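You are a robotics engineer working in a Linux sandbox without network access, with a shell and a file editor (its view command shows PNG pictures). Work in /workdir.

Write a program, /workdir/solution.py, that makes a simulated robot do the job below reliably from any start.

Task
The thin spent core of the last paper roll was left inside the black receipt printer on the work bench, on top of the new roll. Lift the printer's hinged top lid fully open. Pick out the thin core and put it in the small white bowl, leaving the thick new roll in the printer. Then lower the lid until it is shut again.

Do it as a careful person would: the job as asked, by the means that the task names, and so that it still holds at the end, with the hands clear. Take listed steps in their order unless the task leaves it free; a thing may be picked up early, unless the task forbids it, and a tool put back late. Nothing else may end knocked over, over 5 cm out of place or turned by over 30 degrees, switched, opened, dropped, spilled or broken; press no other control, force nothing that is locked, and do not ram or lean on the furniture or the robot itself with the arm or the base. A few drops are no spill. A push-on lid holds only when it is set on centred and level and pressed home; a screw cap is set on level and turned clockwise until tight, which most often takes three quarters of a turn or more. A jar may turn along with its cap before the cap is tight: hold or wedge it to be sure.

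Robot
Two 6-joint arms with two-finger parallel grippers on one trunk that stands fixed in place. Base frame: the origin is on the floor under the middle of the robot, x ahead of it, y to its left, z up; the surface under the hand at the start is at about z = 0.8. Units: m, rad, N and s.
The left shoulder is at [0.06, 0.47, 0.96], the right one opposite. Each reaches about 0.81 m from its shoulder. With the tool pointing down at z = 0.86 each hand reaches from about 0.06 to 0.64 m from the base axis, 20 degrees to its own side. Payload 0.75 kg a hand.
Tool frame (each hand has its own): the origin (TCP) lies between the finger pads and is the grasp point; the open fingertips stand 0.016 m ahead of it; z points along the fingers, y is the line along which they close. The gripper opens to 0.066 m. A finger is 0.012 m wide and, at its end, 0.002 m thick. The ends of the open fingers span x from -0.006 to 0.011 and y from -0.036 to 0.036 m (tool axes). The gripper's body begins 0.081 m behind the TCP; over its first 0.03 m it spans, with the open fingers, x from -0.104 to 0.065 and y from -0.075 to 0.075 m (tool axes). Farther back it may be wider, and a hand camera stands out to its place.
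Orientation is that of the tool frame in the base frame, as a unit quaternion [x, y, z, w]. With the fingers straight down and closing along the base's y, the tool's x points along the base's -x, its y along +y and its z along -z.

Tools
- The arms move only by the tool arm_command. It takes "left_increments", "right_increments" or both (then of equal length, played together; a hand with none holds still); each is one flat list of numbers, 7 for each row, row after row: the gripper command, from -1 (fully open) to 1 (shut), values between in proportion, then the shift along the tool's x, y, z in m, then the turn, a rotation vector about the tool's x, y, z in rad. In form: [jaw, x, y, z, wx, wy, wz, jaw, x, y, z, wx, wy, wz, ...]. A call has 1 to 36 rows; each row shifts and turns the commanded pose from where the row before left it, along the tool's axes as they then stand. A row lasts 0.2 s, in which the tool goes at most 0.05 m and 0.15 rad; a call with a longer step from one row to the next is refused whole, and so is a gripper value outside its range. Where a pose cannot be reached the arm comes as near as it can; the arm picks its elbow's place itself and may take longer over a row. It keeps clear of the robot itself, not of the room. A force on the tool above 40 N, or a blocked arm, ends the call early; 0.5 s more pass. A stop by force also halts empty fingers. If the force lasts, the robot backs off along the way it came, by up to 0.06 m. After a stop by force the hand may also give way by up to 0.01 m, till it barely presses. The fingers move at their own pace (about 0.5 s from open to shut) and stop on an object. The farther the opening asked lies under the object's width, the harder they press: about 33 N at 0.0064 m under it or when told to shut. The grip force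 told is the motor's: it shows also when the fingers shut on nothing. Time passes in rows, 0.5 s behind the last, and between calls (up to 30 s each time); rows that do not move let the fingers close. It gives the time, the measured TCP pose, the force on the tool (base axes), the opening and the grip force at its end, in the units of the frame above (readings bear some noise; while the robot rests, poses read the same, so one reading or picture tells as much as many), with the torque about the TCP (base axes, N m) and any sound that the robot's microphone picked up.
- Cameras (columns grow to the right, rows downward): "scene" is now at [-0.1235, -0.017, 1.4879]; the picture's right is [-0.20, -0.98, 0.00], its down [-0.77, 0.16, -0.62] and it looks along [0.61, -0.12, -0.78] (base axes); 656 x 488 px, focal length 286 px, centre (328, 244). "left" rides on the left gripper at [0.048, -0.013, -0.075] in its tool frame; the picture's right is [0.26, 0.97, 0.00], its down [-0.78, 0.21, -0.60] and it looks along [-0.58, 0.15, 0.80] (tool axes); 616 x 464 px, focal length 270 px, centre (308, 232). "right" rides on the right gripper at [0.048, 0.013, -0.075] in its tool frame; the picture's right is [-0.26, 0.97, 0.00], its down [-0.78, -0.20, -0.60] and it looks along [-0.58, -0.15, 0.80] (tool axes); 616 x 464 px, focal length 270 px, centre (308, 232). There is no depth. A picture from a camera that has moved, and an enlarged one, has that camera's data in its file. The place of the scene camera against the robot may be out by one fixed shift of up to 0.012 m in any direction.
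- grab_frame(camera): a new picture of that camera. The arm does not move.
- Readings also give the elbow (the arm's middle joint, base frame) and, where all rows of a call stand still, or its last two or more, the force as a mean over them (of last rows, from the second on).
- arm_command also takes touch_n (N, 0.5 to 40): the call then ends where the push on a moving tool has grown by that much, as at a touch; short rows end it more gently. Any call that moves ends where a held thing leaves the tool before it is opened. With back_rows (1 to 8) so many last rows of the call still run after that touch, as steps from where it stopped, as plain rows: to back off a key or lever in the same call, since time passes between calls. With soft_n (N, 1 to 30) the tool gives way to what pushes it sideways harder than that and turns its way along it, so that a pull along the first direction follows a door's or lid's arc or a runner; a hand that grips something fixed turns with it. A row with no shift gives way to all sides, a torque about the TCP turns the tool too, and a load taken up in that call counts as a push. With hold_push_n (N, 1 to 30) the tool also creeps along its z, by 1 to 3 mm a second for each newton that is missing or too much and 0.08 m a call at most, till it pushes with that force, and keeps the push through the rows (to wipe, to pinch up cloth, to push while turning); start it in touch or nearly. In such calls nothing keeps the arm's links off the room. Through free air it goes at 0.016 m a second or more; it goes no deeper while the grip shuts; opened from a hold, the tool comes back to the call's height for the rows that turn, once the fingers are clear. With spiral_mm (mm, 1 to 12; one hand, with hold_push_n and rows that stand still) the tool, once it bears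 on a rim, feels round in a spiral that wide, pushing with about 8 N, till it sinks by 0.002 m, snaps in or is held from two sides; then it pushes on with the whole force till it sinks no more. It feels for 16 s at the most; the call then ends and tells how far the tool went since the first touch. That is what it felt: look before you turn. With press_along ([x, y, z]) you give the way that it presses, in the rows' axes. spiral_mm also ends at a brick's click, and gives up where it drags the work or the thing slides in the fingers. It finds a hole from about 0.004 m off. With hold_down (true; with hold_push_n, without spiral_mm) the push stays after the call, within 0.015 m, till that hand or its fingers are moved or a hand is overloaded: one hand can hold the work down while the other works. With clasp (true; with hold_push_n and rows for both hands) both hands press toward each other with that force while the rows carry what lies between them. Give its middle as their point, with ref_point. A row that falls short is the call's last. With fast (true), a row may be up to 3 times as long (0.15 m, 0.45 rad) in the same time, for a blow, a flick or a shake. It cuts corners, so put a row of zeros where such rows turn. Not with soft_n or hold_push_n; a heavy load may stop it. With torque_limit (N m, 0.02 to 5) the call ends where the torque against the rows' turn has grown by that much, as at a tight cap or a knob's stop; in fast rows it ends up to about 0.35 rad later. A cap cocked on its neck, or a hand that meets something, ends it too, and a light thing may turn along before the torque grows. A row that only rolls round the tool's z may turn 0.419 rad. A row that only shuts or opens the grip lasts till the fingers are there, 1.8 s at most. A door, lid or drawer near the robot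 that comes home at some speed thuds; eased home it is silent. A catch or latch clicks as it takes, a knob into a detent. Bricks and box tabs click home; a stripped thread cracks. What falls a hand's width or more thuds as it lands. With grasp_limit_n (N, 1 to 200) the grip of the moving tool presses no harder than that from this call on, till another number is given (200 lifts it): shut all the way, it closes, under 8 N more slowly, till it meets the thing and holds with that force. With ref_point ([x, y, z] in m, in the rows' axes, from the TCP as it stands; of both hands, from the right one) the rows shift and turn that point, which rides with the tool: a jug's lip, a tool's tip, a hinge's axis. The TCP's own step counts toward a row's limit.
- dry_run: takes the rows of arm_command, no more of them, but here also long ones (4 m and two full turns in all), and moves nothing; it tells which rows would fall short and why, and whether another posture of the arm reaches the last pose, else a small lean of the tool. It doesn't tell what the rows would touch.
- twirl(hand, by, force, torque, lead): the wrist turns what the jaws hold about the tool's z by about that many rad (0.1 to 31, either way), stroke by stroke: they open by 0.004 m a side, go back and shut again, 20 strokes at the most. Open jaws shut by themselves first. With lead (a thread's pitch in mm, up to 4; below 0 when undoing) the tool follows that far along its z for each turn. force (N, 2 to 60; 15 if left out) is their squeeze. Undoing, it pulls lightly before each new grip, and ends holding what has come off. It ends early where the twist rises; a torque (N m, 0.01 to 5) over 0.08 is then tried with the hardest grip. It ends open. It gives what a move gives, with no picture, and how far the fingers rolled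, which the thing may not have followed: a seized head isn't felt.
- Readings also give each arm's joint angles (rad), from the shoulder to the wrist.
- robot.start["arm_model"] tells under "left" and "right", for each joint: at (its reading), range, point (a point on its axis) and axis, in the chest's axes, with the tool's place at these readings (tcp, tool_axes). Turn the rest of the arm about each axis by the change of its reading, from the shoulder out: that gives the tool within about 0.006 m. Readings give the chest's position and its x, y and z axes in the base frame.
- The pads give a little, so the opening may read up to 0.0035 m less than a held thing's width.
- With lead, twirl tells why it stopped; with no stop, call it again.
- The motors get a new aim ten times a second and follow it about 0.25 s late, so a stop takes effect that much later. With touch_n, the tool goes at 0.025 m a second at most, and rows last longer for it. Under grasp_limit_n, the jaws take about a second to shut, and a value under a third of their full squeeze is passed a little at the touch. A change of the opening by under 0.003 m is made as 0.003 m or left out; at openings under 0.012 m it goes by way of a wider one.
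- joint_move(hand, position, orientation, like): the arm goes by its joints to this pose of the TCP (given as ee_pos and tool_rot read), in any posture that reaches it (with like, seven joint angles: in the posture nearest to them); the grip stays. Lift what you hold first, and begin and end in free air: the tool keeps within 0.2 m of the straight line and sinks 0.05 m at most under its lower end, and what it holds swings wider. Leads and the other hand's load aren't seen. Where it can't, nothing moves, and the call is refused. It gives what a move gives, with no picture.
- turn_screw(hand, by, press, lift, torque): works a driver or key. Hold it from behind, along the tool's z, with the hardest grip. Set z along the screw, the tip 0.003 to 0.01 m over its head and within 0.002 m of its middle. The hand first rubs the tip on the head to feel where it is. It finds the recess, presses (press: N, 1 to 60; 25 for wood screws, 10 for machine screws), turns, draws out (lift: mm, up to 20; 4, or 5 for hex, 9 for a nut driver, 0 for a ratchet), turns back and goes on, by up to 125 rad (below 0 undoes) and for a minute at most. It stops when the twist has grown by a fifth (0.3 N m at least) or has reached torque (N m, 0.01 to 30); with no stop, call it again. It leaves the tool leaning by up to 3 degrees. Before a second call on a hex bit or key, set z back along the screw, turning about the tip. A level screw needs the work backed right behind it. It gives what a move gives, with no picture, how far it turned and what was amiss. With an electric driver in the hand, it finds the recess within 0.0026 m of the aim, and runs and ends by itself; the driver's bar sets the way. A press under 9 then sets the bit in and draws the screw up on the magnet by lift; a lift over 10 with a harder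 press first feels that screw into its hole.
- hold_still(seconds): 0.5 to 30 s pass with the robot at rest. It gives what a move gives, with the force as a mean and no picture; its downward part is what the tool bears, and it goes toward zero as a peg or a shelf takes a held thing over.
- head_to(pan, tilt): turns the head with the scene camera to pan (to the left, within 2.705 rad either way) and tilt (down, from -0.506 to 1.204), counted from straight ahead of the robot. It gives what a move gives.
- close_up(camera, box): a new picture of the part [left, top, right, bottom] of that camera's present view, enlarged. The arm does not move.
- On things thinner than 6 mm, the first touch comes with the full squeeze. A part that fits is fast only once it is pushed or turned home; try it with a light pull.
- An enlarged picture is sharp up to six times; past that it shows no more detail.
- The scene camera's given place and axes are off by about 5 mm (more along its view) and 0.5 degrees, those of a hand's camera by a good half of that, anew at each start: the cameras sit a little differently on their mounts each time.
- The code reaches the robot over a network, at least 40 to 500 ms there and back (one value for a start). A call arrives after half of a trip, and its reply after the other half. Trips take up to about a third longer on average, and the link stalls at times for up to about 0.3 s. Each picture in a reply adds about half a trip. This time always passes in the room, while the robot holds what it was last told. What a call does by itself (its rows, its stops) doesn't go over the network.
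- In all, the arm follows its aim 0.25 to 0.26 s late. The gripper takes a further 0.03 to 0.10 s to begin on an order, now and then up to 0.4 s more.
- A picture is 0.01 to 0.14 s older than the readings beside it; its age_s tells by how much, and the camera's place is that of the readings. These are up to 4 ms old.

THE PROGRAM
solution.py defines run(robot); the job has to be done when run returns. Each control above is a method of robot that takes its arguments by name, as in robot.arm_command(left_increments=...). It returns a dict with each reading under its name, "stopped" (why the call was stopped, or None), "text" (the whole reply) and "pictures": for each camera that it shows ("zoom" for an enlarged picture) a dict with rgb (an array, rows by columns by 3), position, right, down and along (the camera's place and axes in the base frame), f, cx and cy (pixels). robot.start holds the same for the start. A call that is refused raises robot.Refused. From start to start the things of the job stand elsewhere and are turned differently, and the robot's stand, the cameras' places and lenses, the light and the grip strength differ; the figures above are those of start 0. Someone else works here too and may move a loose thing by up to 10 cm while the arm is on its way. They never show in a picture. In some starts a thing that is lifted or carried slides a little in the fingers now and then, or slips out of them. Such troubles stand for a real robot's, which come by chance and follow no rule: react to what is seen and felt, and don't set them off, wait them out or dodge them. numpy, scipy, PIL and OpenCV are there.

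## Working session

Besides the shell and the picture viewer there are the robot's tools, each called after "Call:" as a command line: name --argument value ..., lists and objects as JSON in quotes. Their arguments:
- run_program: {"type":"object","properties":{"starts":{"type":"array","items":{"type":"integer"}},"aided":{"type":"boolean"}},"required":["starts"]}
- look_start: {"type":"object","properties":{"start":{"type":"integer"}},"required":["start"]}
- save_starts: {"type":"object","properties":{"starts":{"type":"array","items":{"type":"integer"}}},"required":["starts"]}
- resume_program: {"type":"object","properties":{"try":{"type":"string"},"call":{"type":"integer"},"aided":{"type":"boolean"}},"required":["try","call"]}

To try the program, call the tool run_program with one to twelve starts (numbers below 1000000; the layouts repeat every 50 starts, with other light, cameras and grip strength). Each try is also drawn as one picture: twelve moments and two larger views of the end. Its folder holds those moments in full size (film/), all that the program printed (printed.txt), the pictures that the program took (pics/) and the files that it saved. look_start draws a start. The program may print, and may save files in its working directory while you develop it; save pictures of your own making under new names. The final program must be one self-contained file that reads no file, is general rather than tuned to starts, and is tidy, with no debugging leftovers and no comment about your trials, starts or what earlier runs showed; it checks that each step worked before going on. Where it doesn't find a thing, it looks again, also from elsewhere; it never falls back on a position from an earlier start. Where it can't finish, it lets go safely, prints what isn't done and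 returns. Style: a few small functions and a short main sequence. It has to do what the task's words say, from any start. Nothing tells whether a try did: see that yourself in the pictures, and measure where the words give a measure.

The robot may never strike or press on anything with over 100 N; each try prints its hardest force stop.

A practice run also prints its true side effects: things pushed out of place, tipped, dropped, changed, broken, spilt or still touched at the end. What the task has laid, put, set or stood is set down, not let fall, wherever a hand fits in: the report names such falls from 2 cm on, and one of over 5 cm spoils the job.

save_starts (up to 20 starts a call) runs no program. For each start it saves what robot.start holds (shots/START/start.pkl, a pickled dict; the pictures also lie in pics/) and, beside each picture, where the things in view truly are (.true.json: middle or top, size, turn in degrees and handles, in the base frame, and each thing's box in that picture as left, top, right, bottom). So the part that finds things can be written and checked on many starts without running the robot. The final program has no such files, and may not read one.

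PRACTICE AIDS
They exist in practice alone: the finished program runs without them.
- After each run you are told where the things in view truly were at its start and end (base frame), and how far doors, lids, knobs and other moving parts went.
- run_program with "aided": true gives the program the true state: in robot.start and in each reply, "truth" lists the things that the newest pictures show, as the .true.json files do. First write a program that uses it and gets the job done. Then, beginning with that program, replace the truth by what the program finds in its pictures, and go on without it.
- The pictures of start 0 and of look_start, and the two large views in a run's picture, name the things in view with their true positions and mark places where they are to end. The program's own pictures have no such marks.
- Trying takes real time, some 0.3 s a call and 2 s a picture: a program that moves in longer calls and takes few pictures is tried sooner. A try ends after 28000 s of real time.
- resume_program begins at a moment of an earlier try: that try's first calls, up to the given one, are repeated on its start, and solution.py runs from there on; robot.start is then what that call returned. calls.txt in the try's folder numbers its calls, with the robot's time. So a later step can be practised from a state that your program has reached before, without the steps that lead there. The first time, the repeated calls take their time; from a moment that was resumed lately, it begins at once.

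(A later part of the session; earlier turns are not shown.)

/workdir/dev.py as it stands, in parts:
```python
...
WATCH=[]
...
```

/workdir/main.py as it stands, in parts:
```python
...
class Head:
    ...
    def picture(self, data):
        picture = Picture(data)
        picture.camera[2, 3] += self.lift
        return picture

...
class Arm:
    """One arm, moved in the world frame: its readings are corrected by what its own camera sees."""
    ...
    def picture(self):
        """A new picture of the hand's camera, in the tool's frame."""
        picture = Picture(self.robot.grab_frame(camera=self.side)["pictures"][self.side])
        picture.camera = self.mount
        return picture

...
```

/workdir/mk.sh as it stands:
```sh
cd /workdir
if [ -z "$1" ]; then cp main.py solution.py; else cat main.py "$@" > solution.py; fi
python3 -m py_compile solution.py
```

View /workdir/v/r23.png

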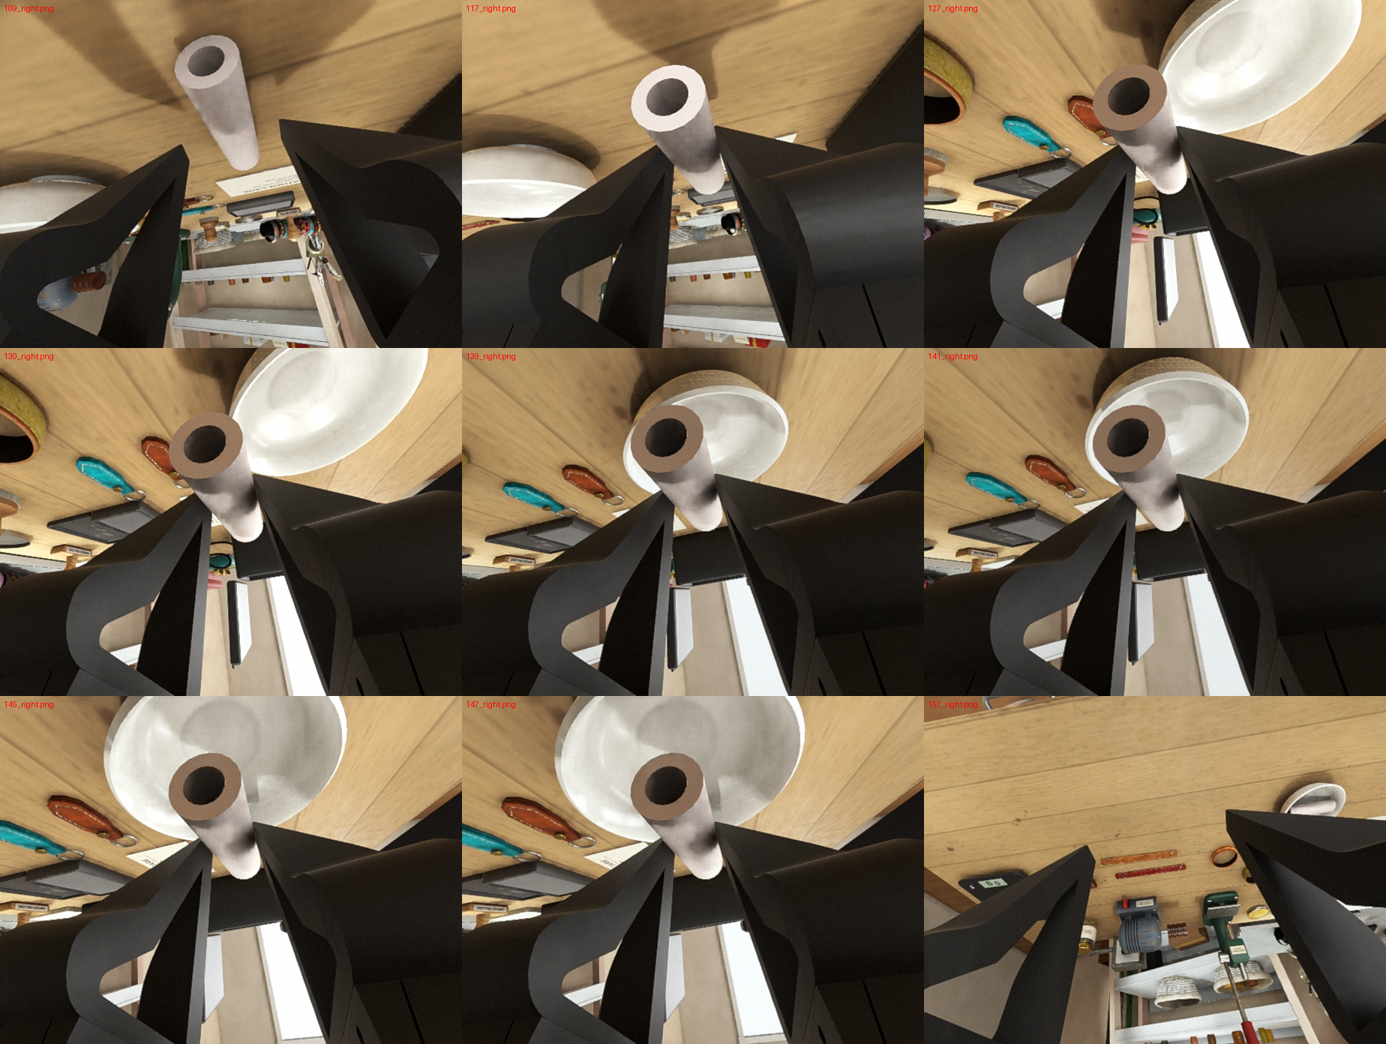

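Call:
run_program --starts '[30,31,32,33,34,35,36,37,38,39]'

```text
start 30: the program ran to its end; ended at 275 s after 150 calls; force stops 0; side effects: none; picture: runs/025_start30/film.png
truly, at the start (base frame, m): receipt printer paper lid middle [0.524, 0.2, 0.912], turned to -0.0 degrees (shut 0.0, open 95.0); spent roll core middle [0.45, 0.2, 0.94], turned -90.0 degrees; small bowl middle [0.356, -0.08, 0.821], turned 23.0 degrees; receipt printer middle [0.5, 0.2, 0.861], turned -90.0 degrees; leather strap middle [0.565, -0.5, 0.802], turned -92.0 degrees
truly, at the end (base frame, m): receipt printer paper lid middle [0.521, 0.202, 0.912], turned to -0.0 degrees (shut 0.0, open 95.0); spent roll core middle [0.357, -0.079, 0.828], turned 88.0 degrees; small bowl middle [0.356, -0.08, 0.821], turned 23.0 degrees; receipt printer middle [0.497, 0.202, 0.861], turned -90.0 degrees; ribbon bracelet middle [0.575, 0.44, 0.811], turned -90.0 degrees; leather strap middle [0.565, -0.5, 0.802], turned -92.0 degrees; leather strap middle [0.62, -0.48, 0.802], turned -90.0 degrees; corded bracelet middle [0.6, -0.29, 0.808], turned -90.0 degrees; sponge middle [0.6, 0.6, 0.816]
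truly, parts that move: receipt printer paper lid turns from 0 (shut) to 95 (open) degrees: -0 at the start, -0 to 95 on the way, -0 at the end; tag drawer slides from 0 (shut) to 320 (open) mm: 0 at the start, 0 to 0 on the way, 0 at the end; brown fob key ring turns from -120 (shut) to 120 (open) degrees: -0.1 at the start, -0.1 to -0.1 on the way, -0.1 at the end; strap drawer slides from 0 (shut) to 320 (open) mm: 0 at the start, 0 to 0 on the way, 0 at the end; teal fob key ring turns from -120 (shut) to 120 (open) degrees: -0.1 at the start, -0.1 to -0.1 on the way, -0.1 at the end; teal fob rivet slides from 0 (shut) to 3 (open) mm: 0 at the start, 0 to 0 on the way, 0 at the end; burnishing wheel turns from 0 (shut) to 360 (open) degrees: -0 at the start, -0 to -0 on the way, -0 at the end; press ram slides from 0 (shut) to 30 (open) mm: 0 at the start, 0 to 0 on the way, 0 at the end
Done: the core is in the bowl and the lid is shut.

start 31: the program ran to its end; ended at 203 s after 142 calls; force stops 0; side effects: none; picture: runs/025_start31/film.png
truly, at the start (base frame, m): receipt printer paper lid middle [0.474, 0.15, 0.912], turned to -0.0 degrees (shut 0.0, open 95.0); spent roll core middle [0.4, 0.15, 0.94], turned -90.0 degrees; small bowl middle [0.361, -0.019, 0.821], turned -20.0 degrees; receipt printer middle [0.45, 0.15, 0.861], turned -90.0 degrees; leather strap middle [0.515, -0.55, 0.802], turned -92.0 degrees
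truly, at the end (base frame, m): receipt printer paper lid middle [0.471, 0.152, 0.912], turned to -0.0 degrees (shut 0.0, open 95.0); spent roll core middle [0.362, -0.02, 0.828], turned -89.0 degrees; small bowl middle [0.361, -0.019, 0.821], turned -20.0 degrees; ribbon bracelet middle [0.525, 0.39, 0.811], turned -90.0 degrees; leather strap middle [0.515, -0.55, 0.802], turned -92.0 degrees; sponge middle [0.55, 0.55, 0.816]; corded bracelet middle [0.55, -0.34, 0.808], turned -90.0 degrees; receipt printer middle [0.448, 0.152, 0.861], turned -89.0 degrees; leather strap middle [0.57, -0.53, 0.802], turned -90.0 degrees; press lever middle [0.749, -0.364, 1.098], turned to -0.0 degrees (shut 0.0, open 63.0); box lid middle [0.642, 0.36, 0.832], turned -86.0 degrees
truly, parts that move: receipt printer paper lid turns from 0 (shut) to 95 (open) degrees: -0 at the start, -0 to 95 on the way, -0 at the end; press ram slides from 0 (shut) to 30 (open) mm: 0 at the start, 0 to 0 on the way, 0 at the end; brown fob rivet slides from 0 (shut) to 3 (open) mm: 0 at the start, 0 to 0 on the way, 0 at the end; brown fob key ring turns from -120 (shut) to 120 (open) degrees: -0.1 at the start, -0.1 to -0.1 on the way, -0.1 at the end; teal fob rivet slides from 0 (shut) to 3 (open) mm: 0 at the start, 0 to 0 on the way, 0 at the end; teal fob key ring turns from -120 (shut) to 120 (open) degrees: -0.1 at the start, -0.1 to -0.1 on the way, -0.1 at the end; press lever turns from 0 (shut) to 63 (open) degrees: -0 at the start, -0 to -0 on the way, -0 at the end
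Trying again: the right arm was stopped on its way
Done: the core is in the bowl and the lid is shut.

start 32: the program ran to its end; ended at 227 s after 159 calls; force stops 0; side effects: none; picture: runs/025_start32/film.png
truly, at the start (base frame, m): receipt printer paper lid middle [0.524, 0.15, 0.912], turned to -0.0 degrees (shut 0.0, open 95.0); spent roll core middle [0.45, 0.15, 0.94], turned -90.0 degrees; small bowl middle [0.413, -0.19, 0.821], turned -32.0 degrees; receipt printer middle [0.5, 0.15, 0.861], turned -90.0 degrees
truly, at the end (base frame, m): receipt printer paper lid middle [0.518, 0.149, 0.912], turned to -0.0 degrees (shut 0.0, open 95.0); spent roll core middle [0.415, -0.189, 0.828], turned 90.0 degrees; small bowl middle [0.413, -0.19, 0.821], turned -32.0 degrees; ribbon bracelet middle [0.575, 0.39, 0.811], turned -90.0 degrees; receipt printer middle [0.495, 0.149, 0.861], turned -90.0 degrees; sponge middle [0.6, 0.55, 0.816]; leather strap middle [0.565, -0.55, 0.802], turned -92.0 degrees
truly, parts that move: receipt printer paper lid turns from 0 (shut) to 95 (open) degrees: -0 at the start, -0 to 95 on the way, -0 at the end; tag drawer slides from 0 (shut) to 320 (open) mm: 0 at the start, 0 to 0 on the way, 0 at the end; brown fob key ring turns from -120 (shut) to 120 (open) degrees: -0.1 at the start, -0.1 to -0.1 on the way, -0.1 at the end; strap drawer slides from 0 (shut) to 320 (open) mm: 0 at the start, 0 to 0 on the way, 0 at the end; teal fob key ring turns from -120 (shut) to 120 (open) degrees: -0.1 at the start, -0.1 to -0.1 on the way, -0.1 at the end; brown fob rivet slides from 0 (shut) to 3 (open) mm: 0 at the start, 0 to 0 on the way, 0 at the end; teal fob rivet slides from 0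 (shut) to 3 (open) mm: 0 at the start, 0 to 0 on the way, 0 at the end; tool drawer slides from 0 (shut) to 320 (open) mm: 0 at the start, 0 to 0 on the way, 0 at the end
Done: the core is in the bowl and the lid is shut.

start 33: the program ran to its end; ended at 167 s after 112 calls; force stops 0; side effects: none; picture: runs/025_start33/film.png
truly, at the start (base frame, m): receipt printer paper lid middle [0.474, 0.05, 0.912], turned to -0.0 degrees (shut 0.0, open 95.0); spent roll core middle [0.4, 0.05, 0.94], turned -90.0 degrees; small bowl middle [0.37, -0.32, 0.821], turned -120.0 degrees; receipt printer middle [0.45, 0.05, 0.861], turned -90.0 degrees; care card middle [0.535, -0.122, 0.801], turned -90.0 degrees
truly, at the end (base frame, m): receipt printer paper lid middle [0.472, 0.053, 0.912], turned to -0.0 degrees (shut 0.0, open 95.0); spent roll core middle [0.368, -0.319, 0.828], turned -90.0 degrees; small bowl middle [0.37, -0.32, 0.821], turned -120.0 degrees; sponge middle [0.55, 0.45, 0.816]; corded bracelet middle [0.55, -0.44, 0.808], turned -90.0 degrees; ribbon bracelet middle [0.525, 0.29, 0.811], turned -90.0 degrees; leather key fob middle [0.55, -0.259, 0.803], turned -90.0 degrees; brown fob rivet middle [0.55, -0.245, 0.81], slid to 0.0 (shut 0.0, open 0.003); leather strap middle [0.515, -0.65, 0.802], turned -92.0 degrees; ribbon bracelet middle [0.625, -0.35, 0.812], turned -90.0 degrees; brown fob key ring middle [0.55, -0.218, 0.803], turned to -0.1 degrees (shut -120.0, open 120.0)
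truly, parts that move: receipt printer paper lid turns from 0 (shut) to 95 (open) degrees: -0 at the start, -0 to 95 on the way, -0 at the end; brown fob rivet slides from 0 (shut) to 3 (open) mm: 0 at the start, 0 to 0 on the way, 0 at the end; tool drawer slides from 0 (shut) to 320 (open) mm: 0 at the start, 0 to 0 on the way, 0 at the end; burnishing wheel turns from 0 (shut) to 360 (open) degrees: -0 at the start, -0 to -0 on the way, -0 at the end; press ram slides from 0 (shut) to 30 (open) mm: 0 at the start, 0 to 0 on the way, 0 at the end; burnisher switch turns from 0 (shut) to 60 (open) degrees: 0 at the start, 0 to 0 on the way, 0 at the end; brown fob key ring turns from -120 (shut) to 120 (open) degrees: -0.1 at the start, -0.1 to -0.1 on the way, -0.1 at the end; teal fob rivet slides from 0 (shut) to 3 (open) mm: 0 at the start, 0 to 0 on the way, 0 at the end
Done: the core is in the bowl and the lid is shut.

start 34: the program ran to its end; ended at 295 s after 188 calls; force stops 0; side effects: none; picture: runs/025_start34/film.png
truly, at the start (base frame, m): receipt printer paper lid middle [0.474, 0.2, 0.912], turned to -0.0 degrees (shut 0.0, open 95.0); spent roll core middle [0.4, 0.2, 0.94], turned -90.0 degrees; small bowl middle [0.266, -0.006, 0.821], turned 14.0 degrees; receipt printer middle [0.45, 0.2, 0.861], turned -90.0 degrees; leather strap middle [0.515, -0.5, 0.802], turned -92.0 degrees; ribbon bracelet middle [0.525, 0.44, 0.811], turned -90.0 degrees; leather strap middle [0.57, -0.48, 0.802], turned -90.0 degrees
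truly, at the end (base frame, m): receipt printer paper lid middle [0.554, 0.199, 0.973], turned to 87.6 degrees (shut 0.0, open 95.0); spent roll core middle [0.393, -0.002, 0.811], turned 0.0 degrees; small bowl middle [0.266, -0.006, 0.821], turned 14.0 degrees; ribbon bracelet middle [0.525, 0.44, 0.811], turned -90.0 degrees; receipt printer middle [0.452, 0.203, 0.861], turned -92.0 degrees; leather strap middle [0.515, -0.5, 0.802], turned -92.0 degrees; till roll middle [0.468, 0.205, 0.845], turned -92.0 degrees; leather strap middle [0.57, -0.48, 0.802], turned -90.0 degrees; sponge middle [0.55, 0.6, 0.816]; corded bracelet middle [0.55, -0.29, 0.808], turned -90.0 degrees; box lid middle [0.642, 0.41, 0.832], turned -86.0 degrees
truly, parts that move: receipt printer paper lid turns from 0 (shut) to 95 (open) degrees: -0 at the start, -0 to 95 on the way, 87.6 at the end; brown fob key ring turns from -120 (shut) to 120 (open) degrees: -0.1 at the start, -0.1 to -0.1 on the way, -0.1 at the end; teal fob key ring turns from -120 (shut) to 120 (open) degrees: -0.1 at the start, -0.1 to -0.1 on the way, -0.1 at the end; brown fob rivet slides from 0 (shut) to 3 (open) mm: 0 at the start, 0 to 0 on the way, 0 at the end
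Not done: open the lid, put the core in the bowl, shut the lid

start 35: the program ran to its end; ended at 180 s after 115 calls; force stops 0; side effects: none; picture: runs/025_start35/film.png
truly, at the start (base frame, m): receipt printer paper lid middle [0.474, 0.15, 0.912], turned to -0.0 degrees (shut 0.0, open 95.0); spent roll core middle [0.4, 0.15, 0.94], turned -90.0 degrees; small bowl middle [0.286, -0.102, 0.821], turned -116.0 degrees; receipt printer middle [0.45, 0.15, 0.861], turned -90.0 degrees; ribbon bracelet middle [0.525, 0.39, 0.811], turned -90.0 degrees; leather strap middle [0.515, -0.55, 0.802], turned -92.0 degrees; corded bracelet middle [0.55, -0.34, 0.808], turned -90.0 degrees
truly, at the end (base frame, m): receipt printer paper lid middle [0.468, 0.153, 0.912], turned to -0.0 degrees (shut 0.0, open 95.0); spent roll core middle [0.285, -0.102, 0.828], turned -90.0 degrees; small bowl middle [0.286, -0.102, 0.821], turned -116.0 degrees; ribbon bracelet middle [0.525, 0.39, 0.811], turned -90.0 degrees; leather strap middle [0.515, -0.55, 0.802], turned -92.0 degrees; sponge middle [0.55, 0.55, 0.816]; corded bracelet middle [0.55, -0.34, 0.808], turned -90.0 degrees; receipt printer middle [0.444, 0.153, 0.861], turned -90.0 degrees; leather strap middle [0.57, -0.53, 0.802], turned -90.0 degrees; box lid middle [0.642, 0.36, 0.832], turned -86.0 degrees; press lever middle [0.749, -0.364, 1.098], turned to -0.0 degrees (shut 0.0, open 63.0)
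truly, parts that move: receipt printer paper lid turns from 0 (shut) to 95 (open) degrees: -0 at the start, -0 to 95 on the way, -0 at the end; press ram slides from 0 (shut) to 30 (open) mm: 0 at the start, 0 to 0 on the way, 0 at the end; burnishing wheel turns from 0 (shut) to 360 (open) degrees: -0 at the start, -0 to -0 on the way, -0 at the end; brown fob rivet slides from 0 (shut) to 3 (open) mm: 0 at the start, 0 to 0 on the way, 0 at the end; brown fob key ring turns from -120 (shut) to 120 (open) degrees: -0.1 at the start, -0.1 to -0.1 on the way, -0.1 at the end; teal fob rivet slides from 0 (shut) to 3 (open) mm: 0 at the start, 0 to 0 on the way, 0 at the end; teal fob key ring turns from -120 (shut) to 120 (open) degrees: -0.1 at the start, -0.1 to -0.1 on the way, -0.1 at the end; press lever turns from 0 (shut) to 63 (open) degrees: -0 at the start, -0 to -0 on the way, -0 at the end
Done: the core is in the bowl and the lid is shut.

start 36: the program ran to its end; ended at 174 s after 116 calls; force stops 0; side effects: none; picture: runs/025_start36/film.png
truly, at the start (base frame, m): receipt printer paper lid middle [0.474, 0.15, 0.912], turned to -0.0 degrees (shut 0.0, open 95.0); spent roll core middle [0.4, 0.15, 0.94], turned -90.0 degrees; small bowl middle [0.32, -0.053, 0.821], turned -139.0 degrees; receipt printer middle [0.45, 0.15, 0.861], turned -90.0 degrees; leather strap middle [0.515, -0.55, 0.802], turned -92.0 degrees; corded bracelet middle [0.55, -0.34, 0.808], turned -90.0 degrees; leather strap middle [0.57, -0.53, 0.802], turned -90.0 degrees
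truly, at the end (base frame, m): receipt printer paper lid middle [0.469, 0.159, 0.912], turned to -0.0 degrees (shut 0.0, open 95.0); spent roll core middle [0.318, -0.054, 0.828], turned -89.0 degrees; small bowl middle [0.32, -0.053, 0.821], turned -139.0 degrees; ribbon bracelet middle [0.525, 0.39, 0.811], turned -90.0 degrees; leather strap middle [0.515, -0.55, 0.802], turned -92.0 degrees; receipt printer middle [0.445, 0.159, 0.861], turned -90.0 degrees; sponge middle [0.55, 0.55, 0.816]; corded bracelet middle [0.55, -0.34, 0.808], turned -90.0 degrees; leather strap middle [0.57, -0.53, 0.802], turned -90.0 degrees; box lid middle [0.642, 0.36, 0.832], turned -86.0 degrees; press lever middle [0.749, -0.364, 1.098], turned to -0.0 degrees (shut 0.0, open 63.0)
truly, parts that move: receipt printer paper lid turns from 0 (shut) to 95 (open) degrees: -0 at the start, -0 to 95 on the way, -0 at the end; press ram slides from 0 (shut) to 30 (open) mm: 0 at the start, 0 to 0 on the way, 0 at the end; brown fob rivet slides from 0 (shut) to 3 (open) mm: 0 at the start, 0 to 0 on the way, 0 at the end; brown fob key ring turns from -120 (shut) to 120 (open) degrees: -0.1 at the start, -0.1 to -0.1 on the way, -0.1 at the end; teal fob rivet slides from 0 (shut) to 3 (open) mm: 0 at the start, 0 to 0 on the way, 0 at the end; teal fob key ring turns from -120 (shut) to 120 (open) degrees: -0.1 at the start, -0.1 to -0.1 on the way, -0.1 at the end; press lever turns from 0 (shut) to 63 (open) degrees: -0 at the start, -0 to -0 on the way, -0 at the end
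Done: the core is in the bowl and the lid is shut.

start 37: the program ran to its end; ended at 203 s after 150 calls; force stops 0; side effects: none; picture: runs/025_start37/film.png
truly, at the start (base frame, m): receipt printer paper lid middle [0.524, 0.2, 0.912], turned to -0.0 degrees (shut 0.0, open 95.0); spent roll core middle [0.45, 0.2, 0.94], turned -90.0 degrees; small bowl middle [0.379, 0.008, 0.821], turned -69.0 degrees; receipt printer middle [0.5, 0.2, 0.861], turned -90.0 degrees; leather strap middle [0.565, -0.5, 0.802], turned -92.0 degrees
truly, at the end (base frame, m): receipt printer paper lid middle [0.525, 0.201, 0.912], turned to -0.0 degrees (shut 0.0, open 95.0); spent roll core middle [0.38, 0.01, 0.828], turned 90.0 degrees; small bowl middle [0.379, 0.008, 0.821], turned -69.0 degrees; receipt printer middle [0.501, 0.202, 0.861], turned -91.0 degrees; ribbon bracelet middle [0.575, 0.44, 0.811], turned -90.0 degrees; leather strap middle [0.565, -0.5, 0.802], turned -92.0 degrees; sponge middle [0.6, 0.6, 0.816]
truly, parts that move: receipt printer paper lid turns from 0 (shut) to 95 (open) degrees: -0 at the start, -0 to 95 on the way, -0 at the end; tag drawer slides from 0 (shut) to 320 (open) mm: 0 at the start, 0 to 0 on the way, 0 at the end; teal fob key ring turns from -120 (shut) to 120 (open) degrees: -0.1 at the start, -0.1 to -0.1 on the way, -0.1 at the end; strap drawer slides from 0 (shut) to 320 (open) mm: 0 at the start, 0 to 0 on the way, 0 at the end; brown fob key ring turns from -120 (shut) to 120 (open) degrees: -0.1 at the start, -0.1 to -0.1 on the way, -0.1 at the end; brown fob rivet slides from 0 (shut) to 3 (open) mm: 0 at the start, 0 to 0 on the way, 0 at the end; teal fob rivet slides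 from 0 (shut) to 3 (open) mm: 0 at the start, 0 to 0 on the way, 0 at the end; press ram slides from 0 (shut) to 30 (open) mm: 0 at the start, 0 to 0 on the way, 0 at the end
Trying again: the lid's tab is not in the left hand
Done: the core is in the bowl and the lid is shut.

start 38: the program ran to its end; ended at 161 s after 111 calls; force stops 0; side effects: none; picture: runs/025_start38/film.png
truly, at the start (base frame, m): receipt printer paper lid middle [0.474, 0.1, 0.912], turned to -0.0 degrees (shut 0.0, open 95.0); spent roll core middle [0.4, 0.1, 0.94], turned -90.0 degrees; small bowl middle [0.264, -0.161, 0.821], turned -93.0 degrees; receipt printer middle [0.45, 0.1, 0.861], turned -90.0 degrees; leather strap middle [0.515, -0.6, 0.802], turned -92.0 degrees; corded bracelet middle [0.55, -0.39, 0.808], turned -90.0 degrees; receipt printer cord middle [0.59, 0.076, 0.836]; ribbon bracelet middle [0.525, 0.34, 0.811], turned -90.0 degrees
truly, at the end (base frame, m): receipt printer paper lid middle [0.475, 0.104, 0.912], turned to -0.0 degrees (shut 0.0, open 95.0); spent roll core middle [0.265, -0.159, 0.828], turned -90.0 degrees; small bowl middle [0.264, -0.161, 0.821], turned -93.0 degrees; ribbon bracelet middle [0.525, 0.34, 0.811], turned -90.0 degrees; sponge middle [0.55, 0.5, 0.816]; corded bracelet middle [0.55, -0.39, 0.808], turned -90.0 degrees; leather strap middle [0.515, -0.6, 0.802], turned -92.0 degrees; leather strap middle [0.57, -0.58, 0.802], turned -90.0 degrees; receipt printer middle [0.452, 0.105, 0.861], turned -91.0 degrees
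truly, parts that move: receipt printer paper lid turns from 0 (shut) to 95 (open) degrees: -0 at the start, -0 to 95 on the way, -0 at the end; burnishing wheel turns from 0 (shut) to 360 (open) degrees: -0 at the start, -0 to -0 on the way, -0 at the end; press ram slides from 0 (shut) to 30 (open) mm: 0 at the start, 0 to 0 on the way, 0 at the end; burnisher switch turns from 0 (shut) to 60 (open) degrees: 0 at the start, 0 to 0 on the way, 0 at the end; tool drawer slides from 0 (shut) to 320 (open) mm: 0 at the start, 0 to 0 on the way, 0 at the end; brown fob rivet slides from 0 (shut) to 3 (open) mm: 0 at the start, 0 to 0 on the way, 0 at the end; brown fob key ring turns from -120 (shut) to 120 (open) degrees: -0.1 at the start, -0.1 to -0.1 on the way, -0.1 at the end; teal fob rivet slides from 0 (shut) to 3 (open) mm: 0 at the start, 0 to 0 on the way, 0 at the end
Done: the core is in the bowl and the lid is shut.

start 39: the program ran to its end; ended at 230 s after 153 calls; force stops 0; side effects: none; picture: runs/025_start39/film.png
truly, at the start (base frame, m): receipt printer paper lid middle [0.474, 0.15, 0.912], turned to -0.0 degrees (shut 0.0, open 95.0); spent roll core middle [0.4, 0.15, 0.94], turned -90.0 degrees; small bowl middle [0.429, -0.169, 0.821], turned 130.0 degrees; receipt printer middle [0.45, 0.15, 0.861], turned -90.0 degrees; leather strap middle [0.515, -0.55, 0.802], turned -92.0 degrees
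truly, at the end (base frame, m): receipt printer paper lid middle [0.473, 0.151, 0.912], turned to -0.0 degrees (shut 0.0, open 95.0); spent roll core middle [0.43, -0.168, 0.828], turned 91.0 degrees; small bowl middle [0.429, -0.169, 0.821], turned 130.0 degrees; ribbon bracelet middle [0.525, 0.39, 0.811], turned -90.0 degrees; sponge middle [0.55, 0.55, 0.816]; leather strap middle [0.515, -0.55, 0.802], turned -92.0 degrees; receipt printer middle [0.449, 0.15, 0.861], turned -89.0 degrees; corded bracelet middle [0.55, -0.34, 0.808], turned -90.0 degrees; leather strap middle [0.57, -0.53, 0.802], turned -90.0 degrees
truly, parts that move: receipt printer paper lid turns from 0 (shut) to 95 (open) degrees: -0 at the start, -0 to 95 on the way, -0 at the end; brown fob key ring turns from -120 (shut) to 120 (open) degrees: -0.1 at the start, -0.1 to -0.1 on the way, -0.1 at the end; teal fob key ring turns from -120 (shut) to 120 (open) degrees: -0.1 at the start, -0.1 to -0.1 on the way, -0.1 at the end; teal fob rivet slides from 0 (shut) to 3 (open) mm: 0 at the start, 0 to 0 on the way, 0 at the end; tool drawer slides from 0 (shut) to 320 (open) mm: 0 at the start, 0 to 0 on the way, 0 at the end; burnisher switch turns from 0 (shut) to 60 (open) degrees: 0 at the start, 0 to 0 on the way, 0 at the end; burnishing wheel turns from 0 (shut) to 360 (open) degrees: -0 at the start, -0 to -0 on the way, -0 at the end; press ram slides from 0 (shut) to 30 (open) mm: 0 at the start, 0 to 0 on the way, 0 at the end
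Done: the core is in the bowl and the lid is shut.
```

View /workdir/runs/025_start34/film.png

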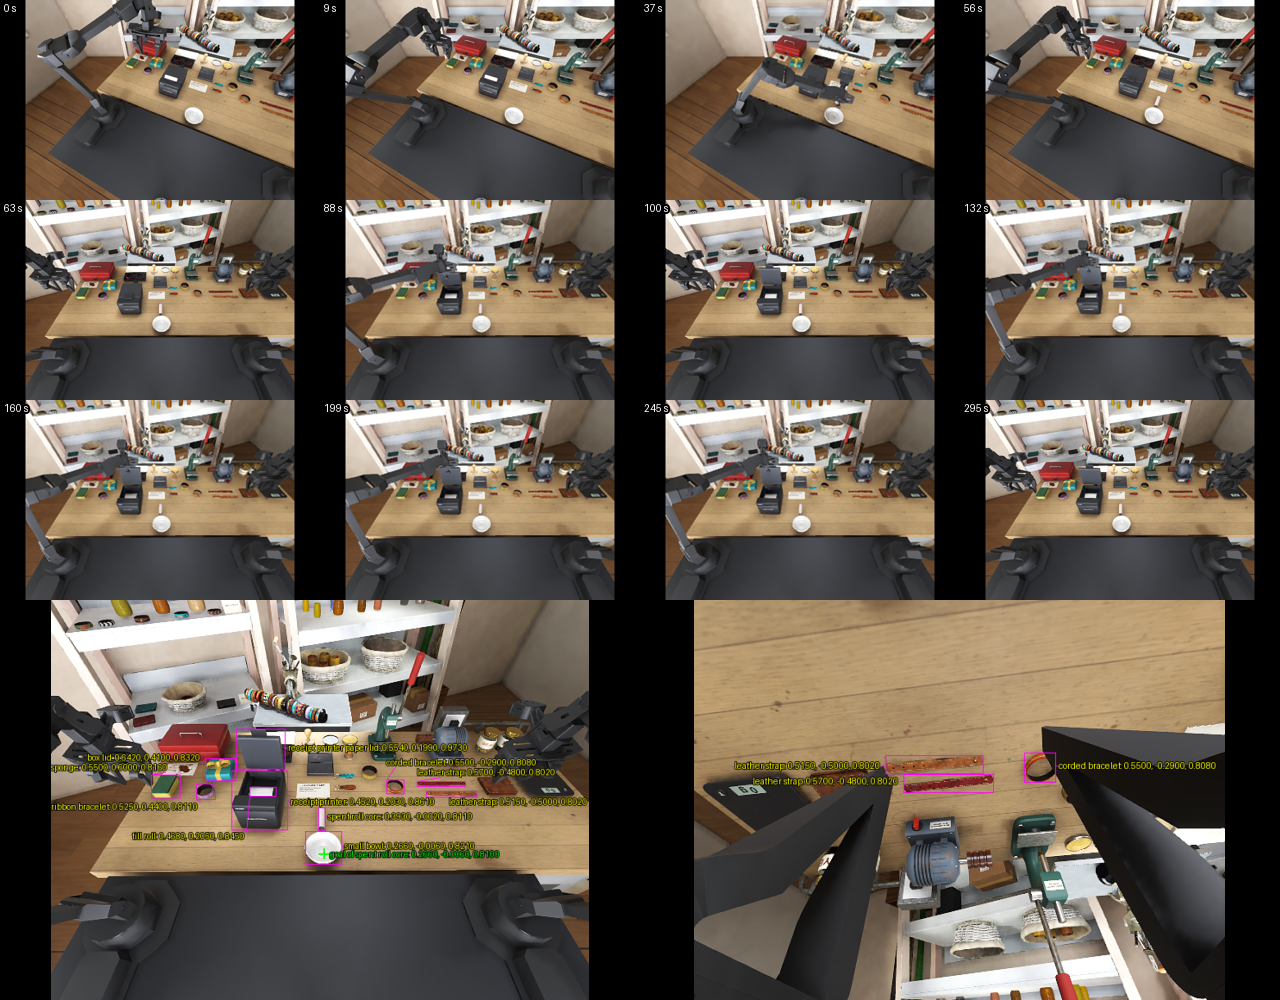

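```bash
cd /workdir; cat runs/025_start34/calls.txt | awk '{printf "%s:%s:%s ", $1,$2,substr($4,1,5)}'; echo; ls runs/025_start34/pics/*.png | xargs -n1 basename | tr '\n' ' '; echo; cat runs/025_start31/calls.txt | grep -v -E 'arm_command$|grab_frame$|close_up$' ; cat dev.py
```

```text
1:1.3:arm_c 2:3.3:arm_c 3:3.4:grab_ 4:4.9:arm_c 5:6.3:arm_c 6:6.4:grab_ 7:6.6:grab_ 8:7.2:close 9:8.6:grab_ 10:8.9:close 11:9.2:grab_ 12:9.5:close 13:15.1:arm_c 14:16.1:arm_c 15:16.1:grab_ 16:18.1:arm_c 17:18.2:grab_ 18:20.4:arm_c 19:21.4:arm_c 20:22.4:arm_c 21:22.5:grab_ 22:24.4:arm_c 23:27.0:arm_c 24:27.8:arm_c 25:29.8:arm_c 26:30.6:arm_c 27:30.7:grab_ 28:31.7:arm_c 29:37.2:arm_c 30:38.6:arm_c 31:39.6:arm_c 32:40.3:arm_c 33:42.3:arm_c 34:43.5:arm_c 35:45.7:arm_c 36:46.9:arm_c 37:50.4:arm_c 38:53.8:arm_c 39:53.9:grab_ 40:54.3:grab_ 41:54.7:close 42:55.9:grab_ 43:56.3:close 44:56.5:grab_ 45:56.8:close 46:58.2:head_ 47:58.3:grab_ 48:58.6:close 49:60.6:head_ 50:60.6:grab_ 51:60.9:close 52:61.3:close 53:63.0:head_ 54:63.0:grab_ 55:63.4:close 56:66.6:arm_c 57:66.7:grab_ 58:69.9:arm_c 59:71.3:arm_c 60:71.4:grab_ 61:74.2:arm_c 62:75.8:arm_c 63:77.3:arm_c 64:78.1:arm_c 65:81.0:arm_c 66:81.8:arm_c 67:84.6:arm_c 68:85.4:arm_c 69:88.2:arm_c 70:89.0:arm_c 71:91.8:arm_c 72:92.6:arm_c 73:93.8:arm_c 74:96.2:arm_c 75:99.0:arm_c 76:99.1:grab_ 77:99.5:grab_ 78:100.0:close 79:104.6:arm_c 80:104.6:grab_ 81:109.4:arm_c 82:110.6:arm_c 83:110.7:grab_ 84:114.5:arm_c 85:115.9:arm_c 86:117.5:arm_c 87:118.2:arm_c 88:121.1:arm_c 89:121.9:arm_c 90:124.7:arm_c 91:125.5:arm_c 92:128.3:arm_c 93:129.1:arm_c 94:131.9:arm_c 95:132.7:arm_c 96:133.9:arm_c 97:136.1:arm_c 98:138.9:arm_c 99:139.0:grab_ 100:139.4:grab_ 101:139.9:close 102:144.5:arm_c 103:144.6:grab_ 104:149.4:arm_c 105:149.5:grab_ 106:153.2:arm_c 107:154.6:arm_c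 108:156.2:arm_c 109:157.0:arm_c 110:159.8:arm_c 111:160.6:arm_c 112:163.4:arm_c 113:164.2:arm_c 114:167.0:arm_c 115:167.8:arm_c 116:170.6:arm_c 117:171.4:arm_c 118:172.6:arm_c 119:175.0:arm_c 120:177.8:arm_c 121:177.9:grab_ 122:178.3:grab_ 123:178.8:close 124:183.4:arm_c 125:183.5:grab_ 126:188.3:arm_c 127:188.3:grab_ 128:192.2:arm_c 129:193.8:arm_c 130:195.3:arm_c 131:196.1:arm_c 132:198.9:arm_c 133:199.7:arm_c 134:202.5:arm_c 135:203.3:arm_c 136:206.1:arm_c 137:206.9:arm_c 138:209.7:arm_c 139:210.5:arm_c 140:211.7:arm_c 141:214.1:arm_c 142:217.0:arm_c 143:217.1:grab_ 144:217.4:grab_ 145:217.9:close 146:222.3:arm_c 147:222.3:grab_ 148:227.1:arm_c 149:227.1:grab_ 150:231.0:arm_c 151:232.4:arm_c 152:233.9:arm_c 153:234.7:arm_c 154:237.6:arm_c 155:238.4:arm_c 156:241.2:arm_c 157:242.0:arm_c 158:244.8:arm_c 159:245.6:arm_c 160:248.4:arm_c 161:249.2:arm_c 162:250.3:arm_c 163:252.6:arm_c 164:255.4:arm_c 165:255.5:grab_ 166:255.8:grab_ 167:256.3:close 168:260.6:arm_c 169:260.7:grab_ 170:265.4:arm_c 171:265.5:grab_ 172:269.4:arm_c 173:270.4:arm_c 174:271.9:arm_c 175:273.5:arm_c 176:274.3:arm_c 177:277.1:arm_c 178:277.9:arm_c 179:280.8:arm_c 180:281.5:arm_c 181:284.4:arm_c 182:285.1:arm_c 183:288.0:arm_c 184:288.7:arm_c 185:289.9:arm_c 186:292.3:arm_c 187:295.2:arm_c 188:295.3:grab_ 
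000_left.png 000_right.png 000_scene.png 003_left.png 007_right.png 008_scene.png 009_zoom.png 010_scene.png 011_zoom.png 012_scene.png 013_zoom.png 017_left.png 019_left.png 024_left.png 031_left.png 046_left.png 047_scene.png 048_zoom.png 049_scene.png 050_zoom.png 051_scene.png 052_zoom.png 054_scene.png 055_zoom.png 057_scene.png 058_zoom.png 059_zoom.png 061_scene.png 062_zoom.png 064_left.png 068_left.png 089_left.png 090_scene.png 091_zoom.png 093_left.png 097_left.png 117_left.png 118_scene.png 119_zoom.png 121_left.png 124_left.png 142_left.png 143_scene.png 144_zoom.png 146_left.png 149_left.png 167_left.png 168_scene.png 169_zoom.png 171_left.png 173_left.png 191_left.png 192_scene.png 193_zoom.png 195_left.png 197_left.png 216_left.png 

# ---------------- development wrapper ----------------
np.set_printoptions(precision=4,suppress=True,linewidth=170)
import sys as _sys, pickle as _pk, traceback as _tb
_n=[0]; _T={}; _log=open('dev.txt','w')
def _p(*a): print(*a,file=_log,flush=True)
_init=Picture.__init__
def _init2(self,data): _init(self,data); self.rgb=data['rgb']
Picture.__init__=_init2
_fit=Picture.fit
def _fit2(self,tone,shape,sigma,hidden=(),*aa,**kk):
    x,q=_fit(self,tone,shape,sigma,hidden,*aa,**kk); _n[0]+=1
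    who=_sys._getframe(1).f_code.co_name+'<'+_sys._getframe(2).f_code.co_name
    _p(f'  FIT {_n[0]} {who} {tone} share {q:.2f} x',(x*1000).round(1))
    im=(255*(self.rgb[:,:,::-1]/255.)**.75).astype(np.uint8).copy()
    for ps,c in ((shape(0*x),(0,0,255)),(hidden,(255,0,0)),(shape(x),(0,255,0))):
        for p in ps: cv2.polylines(im,[cv2.convexHull(np.int32(self.project(p).clip(-8000,8000)*16))],True,c,1,cv2.LINE_AA,4)
    cv2.putText(im,f'{_n[0]} {who} {q:.2f}',(3,30),0,.6,(0,255,255),2)
    cv2.imwrite(f'fit{_n[0]:02d}.jpg',im)
    _pk.dump(dict(rgb=cv2.imencode('.png',self.rgb)[1],camera=self.camera,f=self.focus,c=self.centre,tone=tone,parts=shape(x),parts0=shape(0*x),hidden=list(hidden),who=who,q=q),open(f'fit{_n[0]:02d}.pkl','wb'))
    return x,q
Picture.fit=_fit2
_follow=Arm.follow
def _follow2(self,poses,*a,**k):
    r=_follow(self,poses,*a,**k); f=_sys._getframe(1)
    while f.f_code.co_name in('go','travel'): f=f.f_back
    _p(f'{self.side[0]} {f.f_code.co_name[:12]:12s} t{_T["r"]["t"]:.0f} to',poses[-1][:3,3].round(3),'err',((self.tool-poses[-1])[:3,3]*1000).round(1),'rot',np.degrees(turn_of(self.tool@inv(poses[-1]))).round(1),'w',self.width,'F',np.round(_T['r'][self.side+'_force']),'q',self.joints[[1,3,4,5]].round(2))
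    if WATCH and f.f_code.co_name in WATCH: self.picture()
    return r
Arm.follow=_follow2
WATCH=[]
class _Robot:
    def __init__(s,r): s._r=r; s.start=r.start; s.Refused=r.Refused
    def __getattr__(s,name):
        def call(**k):
            r=getattr(s._r,name)(**k)
            if 't' in r: _T['r']=r
            if r['stopped']: _p('STOPPED',r['stopped'])
            if 'grasp_limit_n' in k: _p('   grip',[(r[h+'_gripper_width'],r[h+'_finger_force']) for h in('left','right')])
            for l in r['text'].split('\n'):
                if any(w in l for w in('sound','heard','thud','click','short')): _p('   TEXT',l)
            for t in r.get('truth',[]):
                if t['name'] in('spent roll core','small bowl','receipt printer','receipt printer paper lid','till roll'):
                    v=(t['centre'],t.get('yaw'),t.get('tilt')) if 'now' not in t else t['now']
                    if _T.get(t['name'])!=v: _T[t['name']]=v; _p('      TRUE',t['name'][-10:],v)
            return r
        return call
def _wrap(cls,name):
    f=getattr(cls,name)
    def g(*a,**k):
        r=f(*a,**k); T=r[0] if isinstance(r,tuple) else r
        _p('  ',name,None if T is None else (T[:3,3],np.degrees(turn_of(T)[2]).round(1)),np.degrees(r[1]).round(1) if isinstance(r,tuple) else '')
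        return r
    setattr(cls,name,g)
for _m in ['find_printer','find_bowl','find_core']: _wrap(Head,_m)
_grip=Arm.grip
def _grip2(self,*a):
    t=self.tool; _grip(self,*a); _p('   moved in grip',((self.tool-t)[:3,3]*1000).round(1))
Arm.grip=_grip2
_ti=Trouble.__init__
def _ti2(self,*a): _p('TROUBLE',*a); _ti(self,*a)
Trouble.__init__=_ti2
_run=run
def run(robot):
    try: _run(_Robot(robot))
    except Exception: _p(_tb.format_exc()); print(_tb.format_exc()[-300:])
```

```bash
cd /workdir && cp main.py main_v7.py && cat > watch.py <<'E'
WATCH += ['swing_lid', 'park', 'pinch_tab']
_grip3 = Arm.grip
def _grip4(self, *a):
    _grip3(self, *a); self.picture()
Arm.grip = _grip4
E
bash mk.sh dev.py watch.py; cat lg.sh sm.sh fits.sh
```

```text
# lg.sh rundir [regex to keep]
grep -v "find_fingers\|find_printer<\|moved in grip\|^. park\|till roll" /workdir/runs/$1/dev.txt | sed 's/np.float64//; s/array//; s/ q \[.*//; s/  */ /g' | awk '/TRUE roll core/{c=$0;next}{if(c&&/FIT|grip|TROUB/){print c;c=""};print}' | grep -E "${2:-.}" | cut -c1-170
# sm.sh runprefix : short summary of each try
for d in /workdir/runs/$1*; do r=$(basename $d); echo "== $r: $(tail -1 $d/printed.txt | cut -c1-60)"; bash /workdir/lg.sh $r 'TROUB|STOP|TEXT|Traceback|Error' | grep -v "heard: click" | uniq -c | head -12
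grep "FIT" $d/dev.txt | grep -v "find_printer<" | awk '{k=$3; sub(/find_white</,"",k); if(!(k in m)||$6<m[k])m[k]=$6}END{for(k in m)printf "%s %s; ",k,m[k]; print ""}'; done
# fits.sh rundir ncols n1 n2 ...
cd /workdir; d=$1; c=$2; shift; shift; fs=""
for n in "$@"; do if [ -f runs/$d/pics/$n.png ]; then fs="$fs runs/$d/pics/$n.png"; else fs="$fs runs/$d/fit$(printf %02d $n).jpg"; fi; done
python3 mont.py $c $fs
```

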